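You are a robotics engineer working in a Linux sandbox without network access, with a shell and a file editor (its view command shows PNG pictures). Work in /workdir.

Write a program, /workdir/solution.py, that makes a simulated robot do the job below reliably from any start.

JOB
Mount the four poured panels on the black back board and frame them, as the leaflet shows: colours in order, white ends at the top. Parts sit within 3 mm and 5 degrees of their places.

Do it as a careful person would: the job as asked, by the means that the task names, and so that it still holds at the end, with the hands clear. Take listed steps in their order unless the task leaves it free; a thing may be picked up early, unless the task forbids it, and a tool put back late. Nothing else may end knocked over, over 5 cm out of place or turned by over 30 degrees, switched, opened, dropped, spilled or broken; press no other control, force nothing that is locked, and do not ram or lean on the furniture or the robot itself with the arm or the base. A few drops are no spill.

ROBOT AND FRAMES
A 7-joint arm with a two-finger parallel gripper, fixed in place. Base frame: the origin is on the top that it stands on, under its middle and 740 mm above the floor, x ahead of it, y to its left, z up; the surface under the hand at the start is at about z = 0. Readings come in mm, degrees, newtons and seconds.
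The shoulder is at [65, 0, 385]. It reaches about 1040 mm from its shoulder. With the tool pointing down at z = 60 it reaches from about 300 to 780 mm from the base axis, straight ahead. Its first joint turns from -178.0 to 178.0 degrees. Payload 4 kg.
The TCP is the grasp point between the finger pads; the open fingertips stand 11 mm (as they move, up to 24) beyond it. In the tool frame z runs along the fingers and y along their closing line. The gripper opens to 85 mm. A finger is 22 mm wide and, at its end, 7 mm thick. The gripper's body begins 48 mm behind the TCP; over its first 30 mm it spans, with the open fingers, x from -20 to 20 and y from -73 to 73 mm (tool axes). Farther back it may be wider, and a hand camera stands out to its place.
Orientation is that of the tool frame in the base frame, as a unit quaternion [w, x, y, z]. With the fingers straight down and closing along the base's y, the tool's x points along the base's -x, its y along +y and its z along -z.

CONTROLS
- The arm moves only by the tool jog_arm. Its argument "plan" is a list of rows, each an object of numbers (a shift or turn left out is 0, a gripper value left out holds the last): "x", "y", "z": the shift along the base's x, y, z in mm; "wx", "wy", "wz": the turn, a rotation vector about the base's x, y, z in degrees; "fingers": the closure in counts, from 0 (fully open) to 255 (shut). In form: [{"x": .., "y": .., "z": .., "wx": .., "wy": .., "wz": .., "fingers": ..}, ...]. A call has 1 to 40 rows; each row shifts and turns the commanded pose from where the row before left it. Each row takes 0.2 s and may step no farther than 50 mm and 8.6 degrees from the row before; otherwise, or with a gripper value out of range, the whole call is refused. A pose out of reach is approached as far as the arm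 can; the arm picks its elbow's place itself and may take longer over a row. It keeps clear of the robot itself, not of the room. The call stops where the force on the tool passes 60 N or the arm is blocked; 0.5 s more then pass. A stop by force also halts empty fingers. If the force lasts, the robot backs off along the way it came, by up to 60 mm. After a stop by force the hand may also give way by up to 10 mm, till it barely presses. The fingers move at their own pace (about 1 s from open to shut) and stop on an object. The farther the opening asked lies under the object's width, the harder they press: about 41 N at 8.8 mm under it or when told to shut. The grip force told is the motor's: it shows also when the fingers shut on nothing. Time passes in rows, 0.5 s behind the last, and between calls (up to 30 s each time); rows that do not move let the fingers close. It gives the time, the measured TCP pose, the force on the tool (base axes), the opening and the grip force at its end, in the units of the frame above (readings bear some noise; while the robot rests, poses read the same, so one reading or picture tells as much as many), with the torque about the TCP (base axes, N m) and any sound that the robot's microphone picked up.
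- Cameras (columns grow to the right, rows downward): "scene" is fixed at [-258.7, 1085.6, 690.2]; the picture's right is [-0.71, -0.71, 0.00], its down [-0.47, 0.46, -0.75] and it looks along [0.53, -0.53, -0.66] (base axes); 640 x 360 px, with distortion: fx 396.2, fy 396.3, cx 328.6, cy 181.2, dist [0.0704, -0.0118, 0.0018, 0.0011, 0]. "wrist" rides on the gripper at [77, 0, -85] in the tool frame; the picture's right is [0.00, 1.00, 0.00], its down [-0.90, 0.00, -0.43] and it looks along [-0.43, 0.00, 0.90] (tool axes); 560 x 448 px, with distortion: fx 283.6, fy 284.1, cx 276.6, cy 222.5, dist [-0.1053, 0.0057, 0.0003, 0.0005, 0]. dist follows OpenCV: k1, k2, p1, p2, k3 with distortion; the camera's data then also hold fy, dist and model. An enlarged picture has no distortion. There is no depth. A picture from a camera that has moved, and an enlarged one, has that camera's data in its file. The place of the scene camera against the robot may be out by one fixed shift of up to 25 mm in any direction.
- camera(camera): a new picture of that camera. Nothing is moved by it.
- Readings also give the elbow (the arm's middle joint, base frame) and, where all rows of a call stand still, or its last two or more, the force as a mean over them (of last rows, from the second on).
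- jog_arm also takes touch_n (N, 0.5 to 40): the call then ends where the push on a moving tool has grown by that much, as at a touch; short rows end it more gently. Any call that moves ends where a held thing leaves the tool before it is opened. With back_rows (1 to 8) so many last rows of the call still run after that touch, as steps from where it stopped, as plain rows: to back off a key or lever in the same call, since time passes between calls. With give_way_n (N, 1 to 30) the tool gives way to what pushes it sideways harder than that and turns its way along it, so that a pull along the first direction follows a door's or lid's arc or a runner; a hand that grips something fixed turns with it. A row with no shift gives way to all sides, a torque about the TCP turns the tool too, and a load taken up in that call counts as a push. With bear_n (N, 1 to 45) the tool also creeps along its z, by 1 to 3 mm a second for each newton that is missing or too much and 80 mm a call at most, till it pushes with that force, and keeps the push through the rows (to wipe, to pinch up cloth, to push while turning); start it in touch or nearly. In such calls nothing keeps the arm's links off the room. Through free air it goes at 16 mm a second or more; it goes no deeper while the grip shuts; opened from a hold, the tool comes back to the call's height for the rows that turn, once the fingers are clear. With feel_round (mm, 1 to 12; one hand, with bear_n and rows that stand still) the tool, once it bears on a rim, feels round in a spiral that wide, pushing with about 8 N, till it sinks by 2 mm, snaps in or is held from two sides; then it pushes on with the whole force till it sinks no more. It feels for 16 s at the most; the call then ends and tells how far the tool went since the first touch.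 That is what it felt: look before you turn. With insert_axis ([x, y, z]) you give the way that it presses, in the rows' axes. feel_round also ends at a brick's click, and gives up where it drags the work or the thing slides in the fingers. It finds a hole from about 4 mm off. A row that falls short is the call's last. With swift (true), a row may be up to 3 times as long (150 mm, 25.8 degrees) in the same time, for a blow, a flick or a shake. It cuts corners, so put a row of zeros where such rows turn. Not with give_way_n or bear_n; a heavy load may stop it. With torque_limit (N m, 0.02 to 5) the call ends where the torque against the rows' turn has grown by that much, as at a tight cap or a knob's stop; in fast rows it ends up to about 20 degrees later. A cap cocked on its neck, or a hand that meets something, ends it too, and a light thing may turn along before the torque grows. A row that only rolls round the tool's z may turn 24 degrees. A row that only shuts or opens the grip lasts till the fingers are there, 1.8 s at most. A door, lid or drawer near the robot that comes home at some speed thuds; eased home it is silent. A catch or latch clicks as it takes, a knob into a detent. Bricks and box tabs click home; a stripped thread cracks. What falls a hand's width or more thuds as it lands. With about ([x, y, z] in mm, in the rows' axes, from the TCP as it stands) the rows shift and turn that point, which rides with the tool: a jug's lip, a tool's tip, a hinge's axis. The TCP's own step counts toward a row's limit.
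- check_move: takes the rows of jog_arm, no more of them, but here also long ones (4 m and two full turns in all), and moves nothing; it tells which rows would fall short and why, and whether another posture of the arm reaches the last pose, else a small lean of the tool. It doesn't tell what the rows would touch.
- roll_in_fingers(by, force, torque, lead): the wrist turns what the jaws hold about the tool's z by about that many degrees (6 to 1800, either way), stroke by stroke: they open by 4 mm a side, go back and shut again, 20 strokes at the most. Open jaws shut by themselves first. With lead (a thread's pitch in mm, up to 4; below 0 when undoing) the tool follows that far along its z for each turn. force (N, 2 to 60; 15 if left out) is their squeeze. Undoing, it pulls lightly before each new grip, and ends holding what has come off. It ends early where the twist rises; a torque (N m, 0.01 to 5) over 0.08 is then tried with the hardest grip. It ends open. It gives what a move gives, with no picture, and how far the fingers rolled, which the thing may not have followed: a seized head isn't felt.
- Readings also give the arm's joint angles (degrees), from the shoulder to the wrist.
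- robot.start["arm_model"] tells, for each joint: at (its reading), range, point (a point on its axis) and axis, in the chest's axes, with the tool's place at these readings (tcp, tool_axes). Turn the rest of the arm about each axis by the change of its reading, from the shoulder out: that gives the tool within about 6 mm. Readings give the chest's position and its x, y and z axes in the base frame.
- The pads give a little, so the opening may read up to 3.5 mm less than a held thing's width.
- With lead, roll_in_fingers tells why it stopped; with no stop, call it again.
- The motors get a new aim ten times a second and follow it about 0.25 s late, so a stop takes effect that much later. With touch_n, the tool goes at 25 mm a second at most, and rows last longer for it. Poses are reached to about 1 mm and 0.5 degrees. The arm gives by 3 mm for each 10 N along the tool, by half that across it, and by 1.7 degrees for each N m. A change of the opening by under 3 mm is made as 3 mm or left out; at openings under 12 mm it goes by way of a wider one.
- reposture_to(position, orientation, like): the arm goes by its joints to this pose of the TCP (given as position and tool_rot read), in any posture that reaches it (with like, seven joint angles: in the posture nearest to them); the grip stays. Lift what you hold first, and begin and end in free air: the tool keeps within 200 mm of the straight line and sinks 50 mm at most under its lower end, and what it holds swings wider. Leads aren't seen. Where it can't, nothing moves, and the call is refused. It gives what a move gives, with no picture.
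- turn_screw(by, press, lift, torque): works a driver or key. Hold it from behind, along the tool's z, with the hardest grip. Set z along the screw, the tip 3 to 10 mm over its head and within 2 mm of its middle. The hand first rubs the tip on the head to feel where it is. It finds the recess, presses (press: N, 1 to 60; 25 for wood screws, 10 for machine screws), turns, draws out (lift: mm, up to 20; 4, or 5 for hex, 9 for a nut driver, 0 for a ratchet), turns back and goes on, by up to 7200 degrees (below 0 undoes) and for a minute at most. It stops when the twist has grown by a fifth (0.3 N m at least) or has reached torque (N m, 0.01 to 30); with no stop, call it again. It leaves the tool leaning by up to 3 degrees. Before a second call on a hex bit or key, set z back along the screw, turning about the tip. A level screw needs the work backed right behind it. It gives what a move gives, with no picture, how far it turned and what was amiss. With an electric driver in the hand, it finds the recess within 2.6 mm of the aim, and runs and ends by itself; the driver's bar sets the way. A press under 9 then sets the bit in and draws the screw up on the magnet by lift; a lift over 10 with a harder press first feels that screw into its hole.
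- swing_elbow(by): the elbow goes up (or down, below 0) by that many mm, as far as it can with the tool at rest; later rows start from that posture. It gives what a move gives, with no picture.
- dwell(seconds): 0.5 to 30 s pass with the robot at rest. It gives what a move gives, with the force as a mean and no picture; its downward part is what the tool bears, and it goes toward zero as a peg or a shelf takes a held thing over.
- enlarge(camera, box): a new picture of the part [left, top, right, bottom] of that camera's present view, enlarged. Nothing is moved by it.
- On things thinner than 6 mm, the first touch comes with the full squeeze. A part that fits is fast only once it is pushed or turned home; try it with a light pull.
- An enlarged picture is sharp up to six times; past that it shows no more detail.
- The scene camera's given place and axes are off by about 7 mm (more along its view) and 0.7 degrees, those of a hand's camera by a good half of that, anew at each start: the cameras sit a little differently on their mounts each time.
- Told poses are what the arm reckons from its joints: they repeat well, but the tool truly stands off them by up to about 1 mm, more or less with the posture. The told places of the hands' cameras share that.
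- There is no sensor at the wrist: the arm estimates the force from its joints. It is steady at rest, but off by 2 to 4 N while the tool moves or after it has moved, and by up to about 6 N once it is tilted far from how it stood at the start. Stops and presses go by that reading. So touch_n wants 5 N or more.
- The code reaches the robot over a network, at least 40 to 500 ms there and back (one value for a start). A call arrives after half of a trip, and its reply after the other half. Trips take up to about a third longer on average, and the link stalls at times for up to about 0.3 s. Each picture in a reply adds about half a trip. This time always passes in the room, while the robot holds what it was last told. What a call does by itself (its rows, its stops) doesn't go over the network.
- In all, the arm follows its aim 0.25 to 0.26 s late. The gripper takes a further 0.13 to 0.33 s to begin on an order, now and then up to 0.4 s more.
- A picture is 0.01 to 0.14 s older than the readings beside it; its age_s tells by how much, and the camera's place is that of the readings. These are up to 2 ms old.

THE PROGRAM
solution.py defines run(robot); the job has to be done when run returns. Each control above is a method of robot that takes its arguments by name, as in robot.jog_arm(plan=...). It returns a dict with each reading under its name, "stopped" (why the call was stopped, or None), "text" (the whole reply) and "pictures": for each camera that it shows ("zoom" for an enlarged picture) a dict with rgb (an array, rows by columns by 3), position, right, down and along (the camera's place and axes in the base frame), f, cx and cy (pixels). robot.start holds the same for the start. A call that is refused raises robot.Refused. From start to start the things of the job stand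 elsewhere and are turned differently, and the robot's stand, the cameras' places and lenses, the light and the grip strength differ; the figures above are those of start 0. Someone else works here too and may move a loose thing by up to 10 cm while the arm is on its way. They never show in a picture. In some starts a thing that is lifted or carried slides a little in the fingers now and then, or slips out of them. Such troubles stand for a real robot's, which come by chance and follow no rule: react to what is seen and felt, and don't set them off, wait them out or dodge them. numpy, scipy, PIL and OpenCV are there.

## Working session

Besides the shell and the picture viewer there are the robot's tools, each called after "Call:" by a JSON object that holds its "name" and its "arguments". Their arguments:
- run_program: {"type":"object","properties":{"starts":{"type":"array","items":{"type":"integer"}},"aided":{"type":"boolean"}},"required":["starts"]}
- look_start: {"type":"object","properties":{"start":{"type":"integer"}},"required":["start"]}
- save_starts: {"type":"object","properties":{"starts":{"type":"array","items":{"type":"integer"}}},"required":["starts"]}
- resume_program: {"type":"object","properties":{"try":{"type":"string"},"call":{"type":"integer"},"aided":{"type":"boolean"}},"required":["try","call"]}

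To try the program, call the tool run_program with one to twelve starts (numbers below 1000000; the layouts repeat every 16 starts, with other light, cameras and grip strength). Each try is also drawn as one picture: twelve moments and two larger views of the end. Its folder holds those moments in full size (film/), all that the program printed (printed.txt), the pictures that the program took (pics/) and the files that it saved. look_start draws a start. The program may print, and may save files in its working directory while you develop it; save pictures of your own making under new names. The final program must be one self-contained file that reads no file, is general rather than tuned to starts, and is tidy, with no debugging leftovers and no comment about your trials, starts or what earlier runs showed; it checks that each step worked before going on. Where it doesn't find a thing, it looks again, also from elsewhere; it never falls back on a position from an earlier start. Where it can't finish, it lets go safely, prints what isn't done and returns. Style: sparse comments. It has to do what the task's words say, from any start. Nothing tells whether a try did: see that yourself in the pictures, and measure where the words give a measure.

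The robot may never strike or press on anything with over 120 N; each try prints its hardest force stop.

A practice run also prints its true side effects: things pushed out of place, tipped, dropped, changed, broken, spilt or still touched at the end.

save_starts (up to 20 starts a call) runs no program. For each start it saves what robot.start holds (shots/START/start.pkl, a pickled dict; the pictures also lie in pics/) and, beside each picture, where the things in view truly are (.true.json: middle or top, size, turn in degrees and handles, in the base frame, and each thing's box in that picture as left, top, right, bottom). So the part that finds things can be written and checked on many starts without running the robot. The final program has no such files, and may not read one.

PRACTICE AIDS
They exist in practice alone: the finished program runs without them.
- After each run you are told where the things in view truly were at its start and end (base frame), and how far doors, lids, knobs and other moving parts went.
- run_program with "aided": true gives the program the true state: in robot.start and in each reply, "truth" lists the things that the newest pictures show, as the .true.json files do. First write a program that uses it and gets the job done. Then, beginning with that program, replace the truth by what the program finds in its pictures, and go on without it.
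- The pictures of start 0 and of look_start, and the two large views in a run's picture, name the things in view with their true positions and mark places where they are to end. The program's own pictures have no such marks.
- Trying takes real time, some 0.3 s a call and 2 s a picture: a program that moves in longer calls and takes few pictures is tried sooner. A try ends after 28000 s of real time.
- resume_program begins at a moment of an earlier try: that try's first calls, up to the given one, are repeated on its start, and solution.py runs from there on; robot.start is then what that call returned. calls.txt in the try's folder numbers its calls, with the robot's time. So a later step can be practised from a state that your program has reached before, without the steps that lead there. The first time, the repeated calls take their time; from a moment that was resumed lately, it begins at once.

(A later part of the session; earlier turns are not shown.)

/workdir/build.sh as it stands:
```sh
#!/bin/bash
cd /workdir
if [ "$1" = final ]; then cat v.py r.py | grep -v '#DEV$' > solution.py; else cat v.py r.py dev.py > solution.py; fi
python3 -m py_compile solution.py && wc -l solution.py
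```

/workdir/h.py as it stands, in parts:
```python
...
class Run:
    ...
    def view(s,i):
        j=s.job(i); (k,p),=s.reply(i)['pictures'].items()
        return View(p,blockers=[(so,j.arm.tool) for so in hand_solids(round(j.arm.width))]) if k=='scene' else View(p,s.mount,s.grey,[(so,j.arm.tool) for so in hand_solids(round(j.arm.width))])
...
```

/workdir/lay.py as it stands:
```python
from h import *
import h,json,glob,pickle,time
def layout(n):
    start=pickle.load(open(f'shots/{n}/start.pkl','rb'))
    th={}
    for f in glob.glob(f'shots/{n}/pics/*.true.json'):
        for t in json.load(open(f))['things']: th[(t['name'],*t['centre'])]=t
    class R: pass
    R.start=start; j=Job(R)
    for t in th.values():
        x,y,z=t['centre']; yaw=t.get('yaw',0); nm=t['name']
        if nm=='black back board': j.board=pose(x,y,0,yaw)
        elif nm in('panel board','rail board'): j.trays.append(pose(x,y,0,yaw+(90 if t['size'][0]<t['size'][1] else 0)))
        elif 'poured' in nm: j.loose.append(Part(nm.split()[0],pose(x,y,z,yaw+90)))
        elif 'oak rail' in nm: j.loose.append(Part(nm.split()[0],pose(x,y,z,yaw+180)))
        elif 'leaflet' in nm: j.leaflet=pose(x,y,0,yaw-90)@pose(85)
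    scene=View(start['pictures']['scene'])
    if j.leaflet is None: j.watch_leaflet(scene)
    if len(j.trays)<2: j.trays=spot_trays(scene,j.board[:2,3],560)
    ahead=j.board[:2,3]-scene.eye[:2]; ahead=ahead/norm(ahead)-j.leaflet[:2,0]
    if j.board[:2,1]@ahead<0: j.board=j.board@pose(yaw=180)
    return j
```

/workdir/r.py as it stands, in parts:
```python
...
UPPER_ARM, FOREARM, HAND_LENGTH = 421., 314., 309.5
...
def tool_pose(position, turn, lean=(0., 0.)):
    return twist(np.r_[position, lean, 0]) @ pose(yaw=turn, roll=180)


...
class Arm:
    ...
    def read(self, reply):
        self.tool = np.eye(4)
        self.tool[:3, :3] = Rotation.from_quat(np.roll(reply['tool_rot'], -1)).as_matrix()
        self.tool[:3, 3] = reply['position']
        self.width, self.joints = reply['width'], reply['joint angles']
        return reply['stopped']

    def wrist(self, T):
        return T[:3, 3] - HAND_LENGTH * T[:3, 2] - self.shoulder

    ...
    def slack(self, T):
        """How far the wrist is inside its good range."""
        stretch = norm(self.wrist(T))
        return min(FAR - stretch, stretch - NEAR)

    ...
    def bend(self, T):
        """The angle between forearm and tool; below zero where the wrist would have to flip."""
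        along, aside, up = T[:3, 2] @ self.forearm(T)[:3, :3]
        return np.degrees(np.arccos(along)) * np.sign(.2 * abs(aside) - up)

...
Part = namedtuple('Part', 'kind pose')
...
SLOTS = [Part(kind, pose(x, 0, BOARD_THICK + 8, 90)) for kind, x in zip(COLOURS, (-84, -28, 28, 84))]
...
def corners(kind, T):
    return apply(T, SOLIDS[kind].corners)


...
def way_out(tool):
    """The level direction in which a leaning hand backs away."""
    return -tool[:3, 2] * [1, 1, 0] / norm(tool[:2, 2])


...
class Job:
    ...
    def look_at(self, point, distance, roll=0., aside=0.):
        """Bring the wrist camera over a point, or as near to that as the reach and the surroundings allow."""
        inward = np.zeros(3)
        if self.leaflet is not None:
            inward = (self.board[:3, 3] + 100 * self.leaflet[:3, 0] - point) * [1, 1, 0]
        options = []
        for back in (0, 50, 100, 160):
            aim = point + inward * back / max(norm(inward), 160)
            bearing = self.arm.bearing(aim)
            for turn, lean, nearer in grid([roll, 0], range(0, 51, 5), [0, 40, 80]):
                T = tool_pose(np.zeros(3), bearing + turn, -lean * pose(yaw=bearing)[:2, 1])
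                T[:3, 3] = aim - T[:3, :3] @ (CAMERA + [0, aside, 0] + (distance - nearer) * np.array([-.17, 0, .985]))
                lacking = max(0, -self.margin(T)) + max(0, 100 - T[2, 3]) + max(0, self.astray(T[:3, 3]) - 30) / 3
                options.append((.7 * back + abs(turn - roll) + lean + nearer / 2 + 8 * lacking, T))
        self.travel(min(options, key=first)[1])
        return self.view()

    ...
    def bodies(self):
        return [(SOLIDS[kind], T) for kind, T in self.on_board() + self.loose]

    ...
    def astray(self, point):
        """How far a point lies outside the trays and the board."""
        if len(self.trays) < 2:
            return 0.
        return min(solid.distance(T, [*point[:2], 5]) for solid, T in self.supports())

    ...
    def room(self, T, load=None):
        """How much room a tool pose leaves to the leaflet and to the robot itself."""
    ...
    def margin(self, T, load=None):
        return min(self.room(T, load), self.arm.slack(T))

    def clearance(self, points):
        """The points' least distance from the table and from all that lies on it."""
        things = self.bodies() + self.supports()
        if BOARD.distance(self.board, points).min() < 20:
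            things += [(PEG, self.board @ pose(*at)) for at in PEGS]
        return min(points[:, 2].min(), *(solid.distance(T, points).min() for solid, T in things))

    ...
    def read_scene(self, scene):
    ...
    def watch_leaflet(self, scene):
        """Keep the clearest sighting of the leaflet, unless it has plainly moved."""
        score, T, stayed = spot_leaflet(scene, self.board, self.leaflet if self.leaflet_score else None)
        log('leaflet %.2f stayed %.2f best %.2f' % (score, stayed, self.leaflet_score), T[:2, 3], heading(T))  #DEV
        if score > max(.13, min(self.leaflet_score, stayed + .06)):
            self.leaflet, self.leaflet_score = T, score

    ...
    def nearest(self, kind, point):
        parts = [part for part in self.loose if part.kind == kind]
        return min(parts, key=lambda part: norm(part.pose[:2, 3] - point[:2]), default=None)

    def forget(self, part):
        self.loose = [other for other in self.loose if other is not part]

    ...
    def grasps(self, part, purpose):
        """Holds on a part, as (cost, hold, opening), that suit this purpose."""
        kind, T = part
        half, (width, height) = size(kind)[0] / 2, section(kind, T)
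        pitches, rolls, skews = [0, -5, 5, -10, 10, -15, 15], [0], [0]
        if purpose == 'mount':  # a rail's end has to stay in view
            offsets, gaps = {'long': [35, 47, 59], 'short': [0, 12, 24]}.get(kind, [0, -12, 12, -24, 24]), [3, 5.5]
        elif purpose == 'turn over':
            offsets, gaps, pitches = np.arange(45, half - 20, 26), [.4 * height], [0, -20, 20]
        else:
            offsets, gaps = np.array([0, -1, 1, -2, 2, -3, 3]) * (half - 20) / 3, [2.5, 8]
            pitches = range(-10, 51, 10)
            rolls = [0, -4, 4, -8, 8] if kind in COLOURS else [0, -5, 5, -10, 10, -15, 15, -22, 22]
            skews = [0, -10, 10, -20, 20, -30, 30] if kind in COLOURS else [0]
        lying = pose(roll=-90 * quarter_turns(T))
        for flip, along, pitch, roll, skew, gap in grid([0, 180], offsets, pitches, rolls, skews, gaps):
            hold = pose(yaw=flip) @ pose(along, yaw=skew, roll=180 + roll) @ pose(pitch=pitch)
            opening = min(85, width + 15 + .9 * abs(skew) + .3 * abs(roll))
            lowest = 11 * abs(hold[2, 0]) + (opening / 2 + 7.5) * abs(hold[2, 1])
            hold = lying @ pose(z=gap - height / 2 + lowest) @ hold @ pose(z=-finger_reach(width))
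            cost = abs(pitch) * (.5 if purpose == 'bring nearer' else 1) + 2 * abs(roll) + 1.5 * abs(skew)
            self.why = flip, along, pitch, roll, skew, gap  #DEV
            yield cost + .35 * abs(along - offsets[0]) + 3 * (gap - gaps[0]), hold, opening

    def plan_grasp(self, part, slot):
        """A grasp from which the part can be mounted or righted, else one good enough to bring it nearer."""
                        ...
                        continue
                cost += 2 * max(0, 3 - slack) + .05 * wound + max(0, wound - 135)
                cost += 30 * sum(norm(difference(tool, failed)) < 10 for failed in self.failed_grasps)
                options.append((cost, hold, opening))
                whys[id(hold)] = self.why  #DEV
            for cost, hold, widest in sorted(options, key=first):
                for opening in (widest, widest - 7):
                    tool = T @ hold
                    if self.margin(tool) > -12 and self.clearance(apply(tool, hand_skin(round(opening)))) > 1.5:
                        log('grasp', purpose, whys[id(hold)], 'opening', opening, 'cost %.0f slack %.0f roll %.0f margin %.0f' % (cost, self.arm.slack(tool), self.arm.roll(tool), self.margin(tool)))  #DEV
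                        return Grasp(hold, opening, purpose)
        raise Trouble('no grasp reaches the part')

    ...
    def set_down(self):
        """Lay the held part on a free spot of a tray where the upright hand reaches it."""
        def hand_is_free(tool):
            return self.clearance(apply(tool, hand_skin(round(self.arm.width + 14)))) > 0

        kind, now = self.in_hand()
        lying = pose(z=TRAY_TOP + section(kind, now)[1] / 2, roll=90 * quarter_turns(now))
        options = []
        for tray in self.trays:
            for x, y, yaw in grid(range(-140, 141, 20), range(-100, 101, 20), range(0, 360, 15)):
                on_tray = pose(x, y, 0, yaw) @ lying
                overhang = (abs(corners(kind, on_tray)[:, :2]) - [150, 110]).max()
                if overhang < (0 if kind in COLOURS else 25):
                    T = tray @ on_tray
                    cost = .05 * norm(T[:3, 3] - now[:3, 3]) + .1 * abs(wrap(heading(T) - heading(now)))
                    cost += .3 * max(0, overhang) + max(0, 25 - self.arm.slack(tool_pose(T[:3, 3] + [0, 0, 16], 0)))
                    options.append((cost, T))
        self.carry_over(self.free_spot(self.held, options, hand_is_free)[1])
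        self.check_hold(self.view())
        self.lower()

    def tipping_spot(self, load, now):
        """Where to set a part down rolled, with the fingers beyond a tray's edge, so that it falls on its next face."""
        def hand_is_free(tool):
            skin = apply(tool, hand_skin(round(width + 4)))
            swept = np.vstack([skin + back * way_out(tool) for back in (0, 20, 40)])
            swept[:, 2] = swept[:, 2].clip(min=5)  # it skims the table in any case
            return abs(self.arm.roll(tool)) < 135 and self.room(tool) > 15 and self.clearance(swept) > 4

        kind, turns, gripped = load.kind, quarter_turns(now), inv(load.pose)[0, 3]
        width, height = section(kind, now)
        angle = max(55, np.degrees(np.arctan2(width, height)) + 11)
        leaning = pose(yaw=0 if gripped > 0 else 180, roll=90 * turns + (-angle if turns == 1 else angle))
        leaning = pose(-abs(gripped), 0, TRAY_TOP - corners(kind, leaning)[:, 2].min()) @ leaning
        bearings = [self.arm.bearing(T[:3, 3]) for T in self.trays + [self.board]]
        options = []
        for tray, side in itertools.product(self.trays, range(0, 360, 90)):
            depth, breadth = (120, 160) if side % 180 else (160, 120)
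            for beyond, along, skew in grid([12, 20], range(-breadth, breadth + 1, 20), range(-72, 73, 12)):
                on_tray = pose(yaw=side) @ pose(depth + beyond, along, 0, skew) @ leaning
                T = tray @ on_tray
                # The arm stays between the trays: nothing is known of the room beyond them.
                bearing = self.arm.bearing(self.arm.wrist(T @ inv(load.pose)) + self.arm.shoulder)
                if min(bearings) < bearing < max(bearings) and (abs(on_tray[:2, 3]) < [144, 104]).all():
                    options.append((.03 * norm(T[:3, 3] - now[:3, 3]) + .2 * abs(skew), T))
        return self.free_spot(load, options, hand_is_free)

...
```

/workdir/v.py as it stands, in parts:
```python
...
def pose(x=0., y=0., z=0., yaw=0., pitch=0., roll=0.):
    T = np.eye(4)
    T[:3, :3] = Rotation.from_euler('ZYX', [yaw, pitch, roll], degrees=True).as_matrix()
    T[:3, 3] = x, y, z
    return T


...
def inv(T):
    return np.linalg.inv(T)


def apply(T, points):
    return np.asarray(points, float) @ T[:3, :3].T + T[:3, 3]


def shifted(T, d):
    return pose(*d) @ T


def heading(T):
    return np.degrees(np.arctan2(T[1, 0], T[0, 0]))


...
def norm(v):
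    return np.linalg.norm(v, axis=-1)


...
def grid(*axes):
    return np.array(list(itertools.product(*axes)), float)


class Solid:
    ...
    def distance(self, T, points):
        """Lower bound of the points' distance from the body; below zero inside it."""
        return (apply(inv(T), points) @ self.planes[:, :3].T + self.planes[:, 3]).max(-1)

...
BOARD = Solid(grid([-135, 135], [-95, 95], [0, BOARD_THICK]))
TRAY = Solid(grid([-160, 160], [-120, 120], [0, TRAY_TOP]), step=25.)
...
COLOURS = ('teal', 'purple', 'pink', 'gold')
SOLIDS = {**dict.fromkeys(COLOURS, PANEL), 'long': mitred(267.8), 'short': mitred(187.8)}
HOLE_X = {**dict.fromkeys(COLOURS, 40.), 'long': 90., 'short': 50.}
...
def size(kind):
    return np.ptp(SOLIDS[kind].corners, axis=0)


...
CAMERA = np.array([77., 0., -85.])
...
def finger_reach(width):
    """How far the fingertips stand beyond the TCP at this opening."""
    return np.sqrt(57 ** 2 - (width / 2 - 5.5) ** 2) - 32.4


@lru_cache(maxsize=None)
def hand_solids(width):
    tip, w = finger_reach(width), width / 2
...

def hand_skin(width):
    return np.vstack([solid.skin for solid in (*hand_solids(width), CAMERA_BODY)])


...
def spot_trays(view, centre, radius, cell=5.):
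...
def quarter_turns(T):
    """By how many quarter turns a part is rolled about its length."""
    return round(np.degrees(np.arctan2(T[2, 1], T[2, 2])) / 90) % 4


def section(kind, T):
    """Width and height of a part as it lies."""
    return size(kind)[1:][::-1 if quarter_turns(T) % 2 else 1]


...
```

```bash
cd /workdir; awk '/^===== long/{n++} n>=2' runs/017_start32/log.txt | grep -v '^travel\|^stock\|^leaflet\|^spot\|camera\|enlarge\|^   #' | cut -c1-170 | head -70
```

```text
===== long
find long grade 0.71 [533.88 630.33  17.02] yaw 101.0 slope 90.0
refind long grade 0.68 [533.89 630.25  18.31] yaw 100.9 slope 89.8
holes (0.01)
holes ()
grasp bring nearer (180.00, 0.00, 30.00, 0.00, 0.00, 2.50) opening 37.00 cost 18 slack 11 roll 58 margin 11
hover [ 0.28 -0.27 -0.05  0.   -0.01  0.01] share 0.84
hover [-0.57 -1.04 -0.12  0.    0.07  0.02] share 0.84
at grasp [-0.21  0.69 -0.37  0.04 -0.22  0.25]
hover [-0.61 -1.94 -0.26  0.    0.1   0.04] share 0.51
hold 0.68 steady 0.56 sunk 0.55 SLID [-1.38 -1.71 -0.38  0.01  0.22 -0.3 ]
hold 0.59 steady 0.52 sunk 0.49 kept 0.51  [-0.  0.  0. -0.  0.  0.]
find long grade 0.45 [550.34 472.73  17.15] yaw -63.1 slope 90.7
refind long grade 0.71 [550.57 472.44  18.32] yaw -63.2 slope 90.2
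holes ()
holes (-0.02)
grasp bring nearer (180.00, 0.00, 0.00, 0.00, 0.00, 2.50) opening 37.00 cost 4 slack 22 roll 73 margin 22
hover [-0.28 -0.57  0.42  0.   -0.03  0.01] share 0.71
hover [-0.26 -1.74  0.19  0.    0.02  0.02] share 0.50
at grasp [-0.3   0.26  0.41  0.12  0.04  0.38]
hover [-0.33 -1.75  0.31  0.    0.02  0.03] share 0.54
hold 0.55 steady 0.55 sunk 0.48  [ 0.   -0.56 -0.35  0.    0.4   0.04]
hold 0.62 steady 0.54 sunk 0.47 kept 0.54  [-0.  0.  0.  0.  0.  0.]
find long grade 0.46 [550.37 474.62  17.3 ] yaw -63.8 slope 90.1
refind long grade 0.76 [550.48 474.66  18.08] yaw -63.9 slope 90.1
holes ()
holes (-0.00)
grasp bring nearer (180.00, 0.00, 0.00, 0.00, 0.00, 2.50) opening 37.00 cost 4 slack 20 roll 72 margin 20
hover [ 0.1  -0.45  0.49  0.   -0.03  0.01] share 0.73
hover [ 0.14 -1.54  0.42  0.    0.01  0.02] share 0.50
at grasp [-0.32  0.81 -0.63 -0.2  -0.08 -0.12]
hover [ 0.12 -1.67  0.35  0.    0.03  0.03] share 0.54
hold 0.54 steady 0.54 sunk 0.48  [ 0.   -0.53 -0.29  0.    0.17  0.04]
hold 0.58 steady 0.51 sunk 0.50 kept 0.50  [-0.  0.  0. -0.  0. -0.]
find long grade 0.41 [531.25 493.64  16.89] yaw -63.4 slope 93.2
refind long grade 0.71 [531.29 492.93  17.98] yaw -63.8 slope 90.1
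holes ()
holes (-0.02)
grasp bring nearer (180.00, 37.97, 0.00, 0.00, 0.00, 2.50) opening 30.00 cost 17 slack 7 roll 67 margin 7
hover [-0.08 -0.5   0.6   0.   -0.07  0.01] share 0.70
hover [-0.25 -1.56  0.29  0.   -0.03  0.04] share 0.71
at grasp [ 0.35  0.9   0.34  0.07 -0.08 -0.23]
hover [-0.26 -1.69  0.27  0.   -0.01  0.06] share 0.78
hold 0.83 steady 0.83 sunk 0.80  [-0.32 -0.36 -0.25  0.   -0.08  0.05]
hold 0.92 steady 0.84 sunk 0.75 kept 0.84  [-0.  0.  0.  0.  0. -0.]
find long grade 0.47 [550.33 474.14  17.26] yaw -63.9 slope 90.1
refind long grade 0.73 [550.35 474.2   18.3 ] yaw -63.9 slope 90.1
holes ()
holes (-0.02)
grasp bring nearer (180.00, 0.00, 0.00, 0.00, 0.00, 2.50) opening 37.00 cost 4 slack 21 roll 72 margin 21
hover [-0.08 -0.51  0.17  0.   -0.05  0.01] share 0.72
hover [-0.06 -1.49  0.16  0.   -0.02  0.01] share 0.49
at grasp [ 0.05 -0.02  0.44  0.13 -0.02 -0.19]
hover [-0.09 -1.78 -0.01  0.   -0.02  0.01] share 0.54
hold 0.54 steady 0.54 sunk 0.48  [ 0.01 -0.66 -0.05  0.   -0.06  0.05]
hold 0.62 steady 0.54 sunk 0.45 kept 0.54  [ 0. -0. -0.  0.  0.  0.]
find long grade 0.48 [549.85 474.52  17.15] yaw -63.9 slope 90.1
refind long grade 0.72 [549.95 474.59  18.24] yaw -63.9 slope 90.1
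holes ()
holes (-0.02)
grasp bring nearer (180.00, 0.00, 0.00, 0.00, 0.00, 2.50) opening 37.00 cost 4 slack 21 roll 72 margin 21
hover [-0.52 -0.47  0.32  0.   -0.05  0.01] share 0.72
hover [-0.52 -1.37  0.14  0.   -0.02  0.01] share 0.51
at grasp [ 0.27 -0.04 -0.09  0.26 -0.22 -0.33]
hover [-0.55 -1.59 -0.01  0.    0.01  0.01] share 0.54
hold 0.54 steady 0.54 sunk 0.48  [ 0.01 -0.47 -0.29  0.   -0.02  0.04]
hold 0.62 steady 0.54 sunk 0.43 kept 0.54  [ 0.  0. -0. -0.  0.  0.]
find long grade 0.44 [550.11 475.34  17.15] yaw -63.3 slope 93.5
refind long grade 0.65 [550.53 473.64  18.01] yaw -63.7 slope 90.1
holes ()
```

```bash
cd /workdir; cat > t.py <<'E'
from h import *
r=Run('017_start33')
print([(i,c[0]) for i,c in enumerate(r.calls) if 84<=i<=104])
T=pose(88.62,671.03,15.43,2.9,0,-15.6)
ims=[]
for i in (89,92,98,100):
    v=r.view(i); ims.append(cv2.resize(np.clip(v.rgb*1.3,0,255).astype(np.uint8),(560,int(560*v.rgb.shape[0]/v.rgb.shape[1]))))
h=max(len(i) for i in ims); ims=[np.pad(i,((0,h-len(i)),(0,4),(0,0))) for i in ims]
cv2.imwrite('t1.png',np.vstack([np.hstack(ims[:2]),np.hstack(ims[2:])])[...,::-1])
E
python3 t.py; python3 - <<'E'
import json,glob
for n in range(16):
    for f in glob.glob(f'/workdir/shots/{n}/pics/*scene*.true.json'):
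        print(n,[(t['name'][:6],t['centre'],t['size']) for t in json.load(open(f))['things'] if ('poured' in t['name'] and t['centre'][2]!=17) or ('oak' in t['name'] and t['centre'][2]!=20)])
E
grep -A12 '===== purple' runs/011_start1/log.txt | grep -v '^   #\|^travel' | cut -c1-200; grep '^grasp' runs/011_start1/log.txt | head -4
```

```text
[(84, 'jog_arm'), (85, 'camera'), (86, 'enlarge'), (87, 'jog_arm'), (88, 'camera'), (89, 'enlarge'), (90, 'jog_arm'), (91, 'camera'), (92, 'enlarge'), (93, 'camera'), (94, 'jog_arm'), (95, 'jog_arm'), (96, 'camera'), (97, 'jog_arm'), (98, 'camera'), (99, 'jog_arm'), (100, 'camera'), (101, 'jog_arm'), (102, 'jog_arm'), (103, 'jog_arm'), (104, 'jog_arm')]
0 []
1 [('purple', [88.0, 672.0, 14.0], [42.0, 130.0, 16.0])]
2 []
3 []
4 []
5 []
6 []
7 []
8 []
9 []
10 []
11 []
12 []
13 []
14 []
15 []
===== purple
stock ((pink, 0.54, [-70. 542.  22.]), (pink, 0.58, [-65. 579.  18.]), (gold, 0.38, [ 98. 355.  -0.]), (gold, 0.80, [ 78. 399.  19.]))
stock ((purple, 0.26, [122. 632.  53.]), (purple, 0.27, [ 93. 648.  31.]))
stock ((pink, 0.86, [-66. 579.  14.]), (pink, 0.50, [-73. 546.   8.]), (gold, 0.86, [ 79. 399.  18.]), (gold, 0.44, [ 89. 357.  18.]))
stock ((purple, 0.33, [118. 653.   0.]), (purple, 0.37, [ 37. 642.  22.]))
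grasp True (180.00, 0.00, 0.00, 0.00, 0.00, 3.00) opening 56.50 cost 14 slack 214 roll -97 margin 178
grasp False (0.00, 0.00, 10.00, 8.00, 0.00, 2.50) opening 58.90 cost 38 slack 1 roll -87 margin 1
grasp True (180.00, 0.00, 0.00, 0.00, 0.00, 3.00) opening 56.50 cost 14 slack 52 roll 90 margin 52
grasp True (180.00, 0.00, 0.00, 0.00, 0.00, 3.00) opening 56.50 cost 13 slack 183 roll 83 margin 179
```

View /workdir/t1.png

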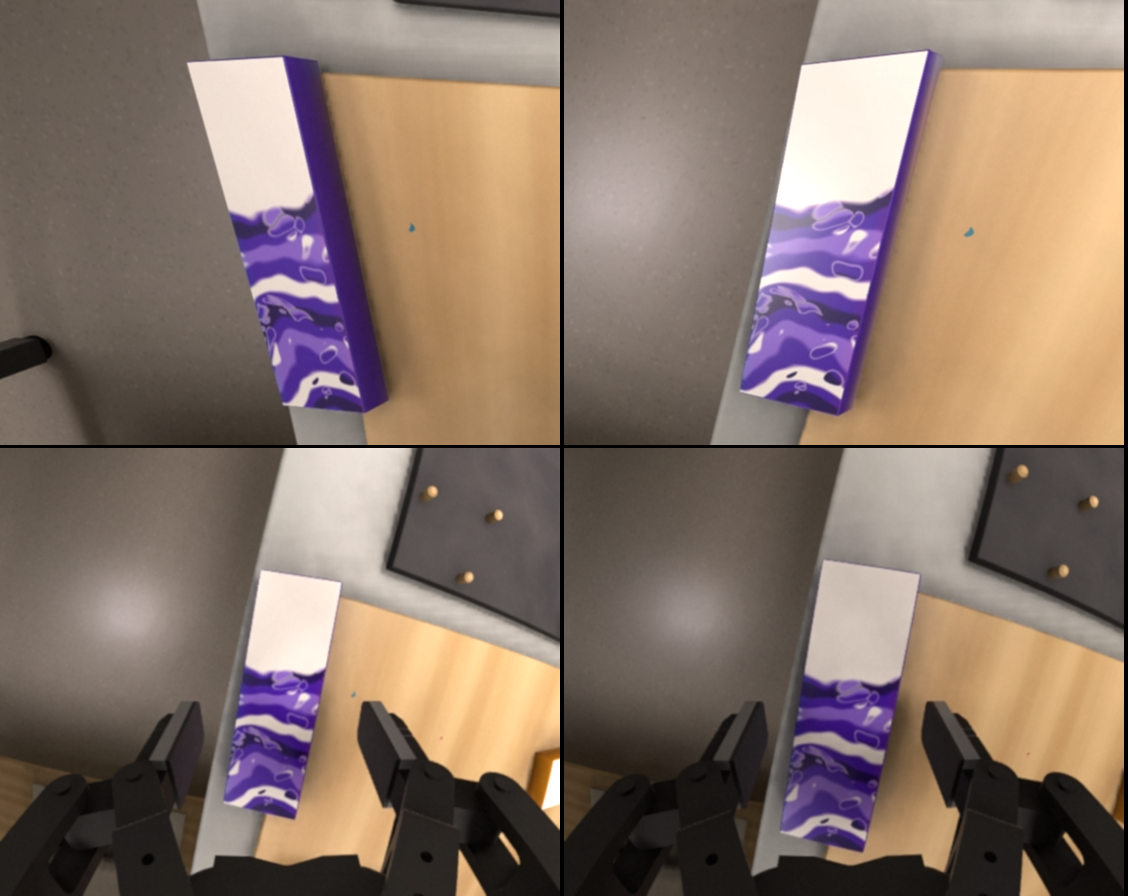

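```bash
cd /workdir; python3 - <<'E'
s=open('r.py').read()
def rep(a,b):
    global s
    assert s.count(a)==1,(a,s.count(a)); s=s.replace(a,b)
rep("""            offsets, gaps, pitches = np.arange(45, half - 20, 26), [.4 * height], [0, -20, 20]
        else:
            offsets, gaps = np.array([0, -1, 1, -2, 2, -3, 3]) * (half - 20) / 3, [2.5, 8]
            pitches = range(-10, 51, 10)
            rolls = [0, -4, 4, -8, 8] if kind in COLOURS else [0, -5, 5, -10, 10, -15, 15, -22, 22]
            skews = [0, -10, 10, -20, 20, -30, 30] if kind in COLOURS else [0]
        lying = pose(roll=-90 * quarter_turns(T))
        for flip, along, pitch, roll, skew, gap in grid([0, 180], offsets, pitches, rolls, skews, gaps):
            hold = pose(yaw=flip) @ pose(along, yaw=skew, roll=180 + roll) @ pose(pitch=pitch)
            opening = min(85, width + 15 + .9 * abs(skew) + .3 * abs(roll))
            lowest = 11 * abs(hold[2, 0]) + (opening / 2 + 7.5) * abs(hold[2, 1])
            hold = lying @ pose(z=gap - height / 2 + lowest) @ hold @ pose(z=-finger_reach(width))
            cost = abs(pitch) * (.5 if purpose == 'bring nearer' else 1) + 2 * abs(roll) + 1.5 * abs(skew)
            self.why = flip, along, pitch, roll, skew, gap  #DEV
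            yield cost + .35 * abs(along - offsets[0]) + 3 * (gap - gaps[0]), hold, opening
""","""            offsets = [0, -25, 25] if kind in COLOURS else np.arange(45, half - 20, 26)
            gaps, pitches = [height - 9.6], [0, -20, 20]
        else:
            offsets, gaps = np.array([0, -1, 1, -2, 2, -3, 3]) * (half - 20) / 3, np.linspace(2.5, height - 6.5, 5)
            pitches = range(-10, 51, 10)
            rolls = [0, -4, 4, -8, 8, -12, 12] if kind in COLOURS else [0, -5, 5, -10, 10, -15, 15, -20, 20]
            skews = [0, -10, 10, -20, 20, -30, 30] if kind in COLOURS else [0]
        lying = pose(roll=-90 * quarter_turns(T))
        for flip, pitch, roll, skew in grid([0, 180], pitches, rolls, skews):
            hand = pose(yaw=skew, roll=180 + roll) @ pose(pitch=pitch)
            opening = min(85, width + 15 + .9 * abs(skew) + .3 * abs(roll))
            # The gap is that between the part's underside and the higher fingertip.
            depth = height / 2 + width / 2 * abs(hand[2, 1]) - 11 * abs(hand[2, 0])
            hand = lying @ pose(z=-depth, yaw=flip) @ hand @ pose(z=-finger_reach(width))
            cost = abs(pitch) * (.5 if purpose == 'bring nearer' else 1) + abs(roll) + 1.5 * abs(skew)
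            for along, gap in grid(offsets, gaps):
                hold = shifted(hand, lying[:3, :3] @ [-along if flip else along, 0, gap])
                self.why = flip, along, pitch, roll, skew, gap  #DEV
                yield cost + .35 * abs(along - offsets[0]) + 50 * (gap - gaps[0]) / height, hold, opening
""")
rep("""def shifted(""","""def shifted(""") if False else None
rep("""                    if self.margin(tool) > -12 and self.clearance(apply(tool, hand_skin(round(opening)))) > 1.5:
""","""                    stroke = (apply(tool, hand_skin(round(width))) for width in (opening, section(kind, T)[0]))
                    if self.margin(tool) > -12 and all(self.clearance(skin) > 1.4 for skin in stroke):
""")
rep("""                    cost += .3 * max(0, overhang) + max(0, 25 - self.arm.slack(tool_pose(T[:3, 3] + [0, 0, 16], 0)))
""","""                    slack = min(self.arm.slack(tool_pose(point + [0, 0, 16], 0)) for point in apply(T, holds))
                    cost += .3 * max(0, overhang) + max(0, 25 - slack)
""")
rep("""        options = []
        for tray in self.trays:
            for x, y, yaw in grid(range(-140""","""        holds = grid([-1, 1] if quarter_turns(now) else [0], [0], [0]) * HOLE_X[kind]  # where it is taken next
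        options = []
        for tray in self.trays:
            for x, y, yaw in grid(range(-140""")
rep('''        """Where to set a part down rolled, with the fingers beyond a tray's edge, so that it falls on its next face."""
''','''        """Where to set a part down rolled, so that it falls on its next face. On a rail, the fingers clear the tray."""
''')
rep("""        angle = max(55, np.degrees(np.arctan2(width, height)) + 11)
""","""        angle = 33 + .6 * np.degrees(np.arctan2(width, height))
""")
rep("""            for beyond, along, skew in grid([12, 20], range(-breadth, breadth + 1, 20), range(-72, 73, 12)):
                on_tray = pose(yaw=side) @ pose(depth + beyond, along, 0, skew) @ leaning
                T = tray @ on_tray
                # The arm stays between the trays: nothing is known of the room beyond them.
                bearing = self.arm.bearing(self.arm.wrist(T @ inv(load.pose)) + self.arm.shoulder)
                if min(bearings) < bearing < max(bearings) and (abs(on_tray[:2, 3]) < [144, 104]).all():
                    options.append((.03 * norm(T[:3, 3] - now[:3, 3]) + .2 * abs(skew), T))
""","""            beyonds = [-65, -110] if kind in COLOURS else [12, 20]
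            for beyond, along, skew in grid(beyonds, range(-breadth, breadth + 1, 20), range(-72, 73, 12)):
                on_tray = pose(yaw=side) @ pose(depth + beyond, along, 0, skew) @ leaning
                T = tray @ on_tray
                inside = abs(corners(kind, on_tray) if kind in COLOURS else on_tray[:3, 3])[..., :2] < [144, 104]
                if inside.all() and all(map(is_known, apply(T @ inv(load.pose), [CAMERA, [0, 0, -HAND_LENGTH]]))):
                    options.append((.03 * norm(T[:3, 3] - now[:3, 3]) + .2 * abs(skew), T))
""")
rep("""        kind, turns, gripped = load.kind""","""        def is_known(point):  # nothing is known of the room beyond the trays
            return min(bearings) < self.arm.bearing(point) < max(bearings) or self.astray(point) < 50

        kind, turns, gripped = load.kind""")
open('r.py','w').write(s)
s=open('v.py').read()
rep("""    return pose(*d) @ T
""","""    T = T.copy()
    T[:3, 3] += d
    return T
""")
rep("""def hand_skin(width):""","""@lru_cache(maxsize=None)
def hand_skin(width):""")
open('v.py','w').write(s)
E
./build.sh; grep -n "shifted(" v.py r.py | grep -v "def " | awk -F'shifted' '{print $2}' | cut -c1-90 | head -40
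cat > t.py <<'E'
from lay import *
import io
h._LOG=buf=io.StringIO()
j=layout(1); j.loose=[p for p in j.loose if p.kind!='purple']
T=pose(88.62,671.03,14.9,2.9,0,-15.6)
t=time.time(); g=j.plan_grasp(Part('purple',T),SLOTS[1]); print(time.time()-t, buf.getvalue())
for n in range(16):
    j=layout(n); out=[]
    for slot in SLOTS:
        p=j.nearest(slot.kind,j.arm.shoulder)
        if p is None: continue
        j.forget(p); h._LOG=buf=io.StringIO(); t=time.time()
        try:
            g=j.plan_grasp(p,slot)
            if g.purpose!='mount': out.append('%s %s %.1fs'%(slot.kind,re.sub(r'\.00','',buf.getvalue().strip()[18:]),time.time()-t))
        except Trouble as e: out.append(slot.kind+' FAIL')
        j.mounted.append(slot)
    for o in out: print(n,o)
E
python3 t.py
```

```text
1613 solution.py
(T, (0, 0, -BOARD_THICK)) for value, T in found if value > .2]
(T, (0, 0, -TRAY_TOP)))
(T, ray * (z - T[2, 3]) / ray[2])
(T, wrist * [-1, -1, 0] * max(0, 1 - allowed / norm(wrist[:2])))
(self.tool, (0, 0, by)), step)
(T, (0, -T[1, 3], 0))
(self.arm.tool, (0, 0, height - self.arm.tool[2, 3]))
(scene.pose, self.board[:3, 3] - seen[:3, 3]))
(guess, (0, 0, z)), [view], [10, 10, 10, 2, 2, 3], (5, 3, 2, 1, .5, .3))
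(hand, lying[:3, :3] @ [-along if flip else along, 0, gap])
(T @ grasp.hold, 85 * up))
(T @ grasp.hold, 25 * up))
(goal, (0, 0, 2 * short)), 3.)
(before, (0, 0, -6)), (.5, 1, 1, .1, .3, 1))
(T, (0, 0, height)) @ inv(self.held.pose), FAR + 5))
(self.arm.tool, (0, 0, TRAY_TOP - 1 - corners(*self.in_hand())[:, 2].min())), 1.5, touch_n
(self.arm.tool, (0, 0, -corners(*self.in_hand())[:, 2].min() - 3)), 2., touch_n=6)
(self.arm.tool, retreat), 4.)
(self.arm.tool, (0, 0, -self.height_over(slot) - 4)), 1.5, touch_n=force)
0.4827151298522949 leaflet 0.25 stayed 0.00 best 0.00 [432. 293.] 92.00
grasp bring nearer (0.00, 0.00, 0.00, 12.00, 0.00, 7.75) opening 60.10 cost 33 slack 10 roll -85 margin 10

0 long  (0, 0, 40, -5, 0, 5.75) opening 32.30 cost 37 slack 2 roll 77 margin 2 0.1s
1 long  (0, 0, 40, 0, 0, 2.50) opening 30.80 cost 23 slack 5 roll 64 margin 5 0.1s
3 pink  (0, 0, 40, 0, -30, 2.50) opening 83.50 cost 67 slack 11 roll 45 margin 11 0.3s
4 pink  (180, 0, 30, 0, 30, 2.50) opening 83.50 cost 63 slack 13 roll -61 margin 13 0.7s
5 purple  (180, 0, 30, 0, -10, 2.50) opening 65.50 cost 34 slack 12 roll 73 margin 12 0.5s
5 pink  (180, 0, 40, 0, 10, 2.50) opening 65.50 cost 46 slack -1 roll -76 margin -1 0.5s
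8 long  (0, 0, 40, 0, 0, 2.50) opening 30.80 cost 23 slack 15 roll 65 margin 15 0.1s
9 long  (0, 0, 30, 0, 0, 2.50) opening 30.80 cost 20 slack 2 roll 63 margin 2 0.1s
10 pink  (180, 0, 30, 0, 0, 2.50) opening 56.50 cost 16 slack 15 roll -21 margin 15 0.3s
11 pink  (0, 0, 40, 0, 10, 2.50) opening 65.50 cost 41 slack 1 roll -56 margin 1 0.3s
12 pink  (180, 0, 40, 0, 0, 2.50) opening 56.50 cost 23 slack 6 roll -52 margin 6 0.3s
13 long  (180, 0, 10, -15, 0, 9) opening 35.30 cost 38 slack 9 roll 63 margin 9 0.1s
15 pink  (180, 0, 30, 0, 10, 2.50) opening 65.50 cost 33 slack 11 roll -66 margin 11 0.4s
```

```bash
cd /workdir; cat > tv10.py <<'E'
from lay import *
import io
class Got(Exception): pass
def sim(n,k,turns):
    h._LOG=buf=io.StringIO()
    j=layout(n)
    for slot in SLOTS[:k]:
        j.forget(j.nearest(slot.kind,j.arm.shoulder)); j.mounted.append(slot)
    slot=SLOTS[k]; p=j.nearest(slot.kind,j.arm.shoulder)
    if p is None: return '?'
    j.forget(p); kind=p.kind
    T=pose(*p.pose[:2,3],9+size(kind)[1]/2,heading(p.pose),0,90*turns); out=''
    def co(T): raise Got(T)
    j.carry_over=co
    for i in range(3):
        try: g=j.plan_grasp(Part(kind,T),slot)
        except Trouble: return out+'X'
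        if g.purpose=='turn over':
            return out+'t%.0f'%j.tipping_spot(Part(kind,inv(g.hold)),T)[0]
        out+='n'
        j.arm.tool=T@g.hold; j.held=Part(kind,inv(g.hold)); j.arm.width=section(kind,T)[0]
        try: j.set_down()
        except Got as e: T=e.args[0]
        except Trouble: return out+'S'
        j.held=None
    return out+'F'
for n in eval(sys.argv[1]):
    t=time.time(); print(n,[sim(n,k,turns) for k in eval(sys.argv[2]) for turns in (1,3)],'%.0fs'%(time.time()-t),flush=True)
E
(timeout 560 python3 tv10.py "[0,1,13,6]" "[0,4,5,6]" > o1.txt 2>&1 &) ; timeout 560 python3 tv10.py "[8,9,2,3]" "[0,4,5,6]" > o2.txt 2>&1; sleep 5; cat o1.txt o2.txt
```

```text
8 ['t1', 't1', 't22', 't17', 't25', 'nt11', 't20', 't20'] 30s
9 ['t0', 't1', 't19', 't17', 't27', 'nt10', 't17', 't17'] 31s
2 ['t1', 't13', 't19', 't19', 't19', 'nt19', 't4', 't4'] 37s
3 ['t0', 't15', 't8', 't15', 't9', 't17', 't18', 't8'] 24s
```

```bash
cd /workdir; (timeout 500 python3 tv10.py "[4,5,7,10,11,12,14,15]" "[1,4,7]" > o2.txt 2>&1); cat o1.txt o2.txt
```

```text
0 ['t20', 't1', 'nnnF', 'nt20', 'nnnF', 'nnnF', 'nnnF', 'nnnF'] 130s
1 ['t4', 't4', 'nnnF', 'nnnF', 'nnnF', 'nnnF', 't15', 't77'] 107s
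13 ['t1', 't2', 'nt5', 't15', 'nt6', 'nt6', 't5', 't14'] 55s
6 ['t0', 't1', 't23', 't23', 'nt23', 't27', 't6', 't6'] 60s
4 ['t69', 't6', 't13', 't13', 't12', 't11'] 24s
5 ['nt1', 'nt3', 't5', 't14', 't15', 't8'] 31s
7 ['t3', 't5', 't19', 't16', 'nt17', 'nt17'] 31s
10 ['t9', 't12', 't17', 't17', 't9', 't9'] 38s
11 ['t4', 't6', 't17', 't17', 't5', 't19'] 28s
12 ['t3', 't14', 't14', 't14', 't13', 't11'] 20s
14 ['t6', 't6', 't19', 't19', 't8', 't8'] 30s
15 ['t2', 't12', 't11', 't14', 't15', 't6'] 20s
```

```bash
cd /workdir; cat > t.py <<'E'
from lay import *
import io
for n,k in ((0,6),(0,4),(1,4)):
    h._LOG=buf=io.StringIO()
    j=layout(n)
    for slot in SLOTS[:k]:
        j.forget(j.nearest(slot.kind,j.arm.shoulder)); j.mounted.append(slot)
    slot=SLOTS[k]; p=j.nearest(slot.kind,j.arm.shoulder); j.forget(p); kind=p.kind
    print(n,k,'trays',[(T[:2,3].round(),round(heading(T))) for T in j.trays],'board',j.board[:2,3],heading(j.board),'leaflet',j.leaflet[:2,3].round(),heading(j.leaflet))
    T=pose(*p.pose[:2,3],9+size(kind)[1]/2,heading(p.pose),0,90)
    for cost,hold,op in j.grasps(Part(kind,T),'turn over'):
        h._LOG=buf=io.StringIO()
        try: j.tipping_spot(Part(kind,inv(hold)),T); print('  ',j.why[:3],buf.getvalue().strip())
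        except Trouble: pass
E
python3 t.py
```

```text
0 6 trays [(array([570., 498.]), 102), (array([ 27., 484.]), 90)] board [287. 504.] -82.0 leaflet [411. 257.] 82.0
0 4 trays [(array([570., 498.]), 102), (array([ 27., 484.]), 90)] board [287. 504.] -82.0 leaflet [411. 257.] 82.0
1 4 trays [(array([630., 537.]), 90), (array([ 55., 522.]), 90)] board [305. 527.] 178.0 leaflet [432. 293.] 92.0
```

```bash
cd /workdir; python3 - <<'E'
s=open('lay.py').read()
s=s.replace("    if j.leaflet is None: j.watch_leaflet(scene)\n    if len(j.trays)<2: j.trays=spot_trays(scene,j.board[:2,3],560)\n","""    if j.leaflet is None or len(j.trays)<2:
        known,lf=j.trays,j.leaflet; j.trays=[]; j.read_scene(scene)
        j.trays=[next((K for K in known if norm(K[:2,3]-T[:2,3])<100),T) for T in j.trays]
        if lf is not None: j.leaflet=lf
""")
open('lay.py','w').write(s)
E
cat > t.py <<'E'
from lay import *
import io
for n,k in ((0,6),(0,4),(1,4)):
    h._LOG=buf=io.StringIO()
    j=layout(n)
    for slot in SLOTS[:k]:
        j.forget(j.nearest(slot.kind,j.arm.shoulder)); j.mounted.append(slot)
    slot=SLOTS[k]; p=j.nearest(slot.kind,j.arm.shoulder); j.forget(p); kind=p.kind
    print(n,k,'trays',[(T[:2,3].round(),round(heading(T))) for T in j.trays],'board',j.board[:2,3],heading(j.board),'leaflet',j.leaflet[:2,3].round(),heading(j.leaflet))
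    T=pose(*p.pose[:2,3],9+size(kind)[1]/2,heading(p.pose),0,90)
    res=[]
    def fs(load,options,free):
        others=j.bodies()+[(BOARD,j.board)]
        for c,U in options:
            tool=U@inv(load.pose); m=j.margin(tool,load)
            if m<-15: continue
            part=min(so.distance(V,apply(U,SOLIDS[kind].skin)).min() for so,V in others)
            if part<10: continue
            skin=apply(tool,hand_skin(26)); sw=np.vstack([skin+b*way_out(tool) for b in (0,20,40)]); sw[:,2]=sw[:,2].clip(min=5)
            cl=j.clearance(sw)
            if cl<0: continue
            res.append((min(m,part-22,(cl-4)*5+5,135-abs(j.arm.roll(tool)),j.room(tool)-15),'slack %.0f room %.0f part %.0f clr %.1f roll %.0f bend %.0f'%(j.arm.slack(tool),j.room(tool),part,cl,j.arm.roll(tool),j.arm.bend(tool)),tool[:2,3].round(),(j.arm.wrist(tool)+j.arm.shoulder).round(),j.why[:3]))
        return 0,0
    j.free_spot=fs
    for cost,hold,op in j.grasps(Part(kind,T),'turn over'): j.tipping_spot(Part(kind,inv(hold)),T)
    for r in sorted(res,key=first,reverse=True)[:7]: print('  %.0f'%r[0],*r[1:4],[float(x) for x in r[4]])
E
python3 t.py
```

```text
0 6 trays [(array([577., 509.]), 102), (array([ 25., 500.]), -90)] board [287. 504.] -82.0 leaflet [418. 264.] 82.0
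  -4 slack -4 room 174 part 35 clr 5.0 roll 18 bend 55 [539. 687.] [258. 638. 153.] [0.0, 45.0, 20.0]
  -4 slack -4 room 174 part 34 clr 5.0 roll 18 bend 55 [539. 687.] [258. 638. 153.] [0.0, 71.0, 20.0]
  -8 slack 16 room 190 part 14 clr 3.7 roll 28 bend 53 [520. 681.] [244. 623. 160.] [0.0, 45.0, 0.0]
  -9 slack 16 room 190 part 13 clr 3.7 roll 28 bend 53 [520. 681.] [244. 623. 160.] [0.0, 71.0, 0.0]
  -9 slack 5 room 182 part 52 clr 1.3 roll 17 bend 56 [519. 682.] [238. 634. 153.] [0.0, 71.0, 20.0]
  -9 slack 5 room 182 part 50 clr 1.3 roll 17 bend 56 [519. 682.] [238. 634. 153.] [0.0, 45.0, 20.0]
  -11 slack -11 room 168 part 36 clr 5.0 roll 18 bend 56 [537. 694.] [256. 646. 153.] [0.0, 71.0, 20.0]
0 4 trays [(array([577., 509.]), 102), (array([ 25., 500.]), -90)] board [287. 504.] -82.0 leaflet [418. 264.] 82.0
  -4 slack -4 room 174 part 25 clr 5.0 roll 18 bend 55 [539. 687.] [258. 638. 153.] [0.0, 45.0, 20.0]
  -9 slack 16 room 190 part 13 clr 3.7 roll 28 bend 53 [520. 681.] [244. 623. 160.] [0.0, 45.0, 0.0]
  -9 slack 16 room 190 part 13 clr 3.7 roll 28 bend 53 [520. 681.] [244. 623. 160.] [0.0, 71.0, 0.0]
  -10 slack 16 room 190 part 12 clr 3.7 roll 28 bend 53 [520. 681.] [244. 623. 160.] [0.0, 97.0, 0.0]
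  -12 slack -11 room 168 part 10 clr 5.0 roll 18 bend 56 [537. 694.] [256. 646. 153.] [0.0, 71.0, 20.0]
  -14 slack -14 room 163 part 17 clr 5.0 roll 20 bend 54 [558. 691.] [277. 642. 153.] [0.0, 45.0, 20.0]
  -14 slack -14 room 163 part 10 clr 5.0 roll 20 bend 54 [558. 691.] [277. 642. 153.] [0.0, 97.0, 20.0]
1 4 trays [(array([600., 517.]), 90), (array([ 29., 501.]), -91)] board [305. 527.] 178.0 leaflet [405. 270.] 92.99999999999999
  7 slack 67 room 27 part 56 clr 4.3 roll -111 bend 98 [163. 331.] [394. 492. 160.] [0.0, 97.0, 0.0]
  5 slack 62 room 24 part 27 clr 5.0 roll -120 bend 99 [168. 331.] [408. 486. 153.] [0.0, 97.0, 20.0]
  3 slack 79 room 18 part 43 clr 4.0 roll -122 bend 96 [148. 324.] [388. 478. 153.] [0.0, 71.0, 20.0]
  3 slack 79 room 18 part 44 clr 4.0 roll -122 bend 96 [148. 324.] [388. 478. 153.] [0.0, 97.0, 20.0]
  2 slack 68 room 17 part 27 clr 5.0 roll -120 bend 98 [168. 323.] [408. 478. 153.] [0.0, 97.0, 20.0]
  1 slack 69 room 16 part 42 clr 5.0 roll -111 bend 96 [175. 354.] [445. 447. 153.] [0.0, 97.0, -20.0]
  1 slack 69 room 16 part 44 clr 5.0 roll -111 bend 96 [175. 354.] [445. 447. 153.] [0.0, 45.0, -20.0]
```

```bash
cd /workdir; python3 - <<'E'
s=open('r.py').read()
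def rep(a,b):
    global s
    assert s.count(a)==1,(a,s.count(a)); s=s.replace(a,b)
rep("""            offsets = [0, -25, 25] if kind in COLOURS else np.arange(45, half - 20, 26)
""","""            offsets = {'long': [45, 71, 97, -45, -71], 'short': [45, 71, -45, -71]}.get(kind, [0, -25, 25])
""")
rep("""cost + .35 * abs(along - offsets[0]) + 50""","""cost + .35 * abs(abs(along) - offsets[0]) + 50""")
open('r.py','w').write(s)
E
./build.sh; cat > t2.py <<'E'
from lay import *
import io
for n,k in eval(sys.argv[1]):
    h._LOG=buf=io.StringIO()
    j=layout(n)
    for slot in SLOTS[:k]:
        j.forget(j.nearest(slot.kind,j.arm.shoulder)); j.mounted.append(slot)
    slot=SLOTS[k]; p=j.nearest(slot.kind,j.arm.shoulder); j.forget(p); kind=p.kind
    print(n,k)
    T=pose(*p.pose[:2,3],9+size(kind)[1]/2,heading(p.pose),0,90)
    for cost,hold,op in j.grasps(Part(kind,T),'turn over'):
        h._LOG=buf=io.StringIO()
        if j.why[2]!=0: continue
        try: j.tipping_spot(Part(kind,inv(hold)),T); print('  ',[int(x) for x in j.why[:3]],re.sub(r'\.\d+','',buf.getvalue().strip()))
        except Trouble: pass
E
python3 t2.py "((0,6),(0,4),(1,4),(1,6))"
```

```text
1613 solution.py
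0 6
0 4
1 4
   [0, 97, 0] spot cost 24 [ 90  398  22] -55 bend 98 roll -111 wrist [393 492 159]
1 6
```

```bash
cd /workdir; cat > t.py <<'E'
from lay import *
import io
n,k=0,6
h._LOG=buf=io.StringIO()
j=layout(n)
for slot in SLOTS[:k]:
    j.forget(j.nearest(slot.kind,j.arm.shoulder)); j.mounted.append(slot)
slot=SLOTS[k]; p=j.nearest(slot.kind,j.arm.shoulder); j.forget(p); kind=p.kind
T=pose(*p.pose[:2,3],9+size(kind)[1]/2,heading(p.pose),0,90)
def fs(load,options,free):
    for c,U in options:
        tool=U@inv(load.pose)
        if abs(tool[0,3]+115)<6 and abs(tool[1,3]-600)<12 and tool[1,2]>.9:
            skin=apply(tool,hand_skin(26)); sw=np.vstack([skin+b*way_out(tool) for b in (0,20,40)]); sw[:,2]=sw[:,2].clip(min=5)
            d=TRAY.distance(j.trays[1],sw); i=d.argmin()
            print([int(x) for x in j.why[:3]],tool[:3,3],'slack %.0f room %.0f clr %.1f roll %.0f bend %.0f'%(j.arm.slack(tool),j.room(tool),j.clearance(sw),j.arm.roll(tool),j.arm.bend(tool)),hand_skin(26)[i%len(skin)],sw[i])
    return 0,0
j.free_spot=fs
for cost,hold,op in j.grasps(Part(kind,T),'turn over'):
    if abs(j.why[1])==45: j.tipping_spot(Part(kind,inv(hold)),T)
E
python3 t.py
```

```text
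[180, -45, 0] [-115.    599.39   31.64] slack 152 room 152 clr 3.7 roll -119 bend -74 [ 16.3   43.16 -44.49] [-98.7  541.04  10.72]
[180, -45, -20] [-116.23  599.26   32.58] slack 158 room 158 clr -4.0 roll -132 bend -75 [ 95.  48. -75.] [-33.38 502.8    5.  ]
[180, -45, -20] [-111.72  597.8    32.58] slack 136 room 136 clr -4.0 roll -110 bend -81 [ 14.  68. -90.] [-89.69 490.11   5.  ]
```

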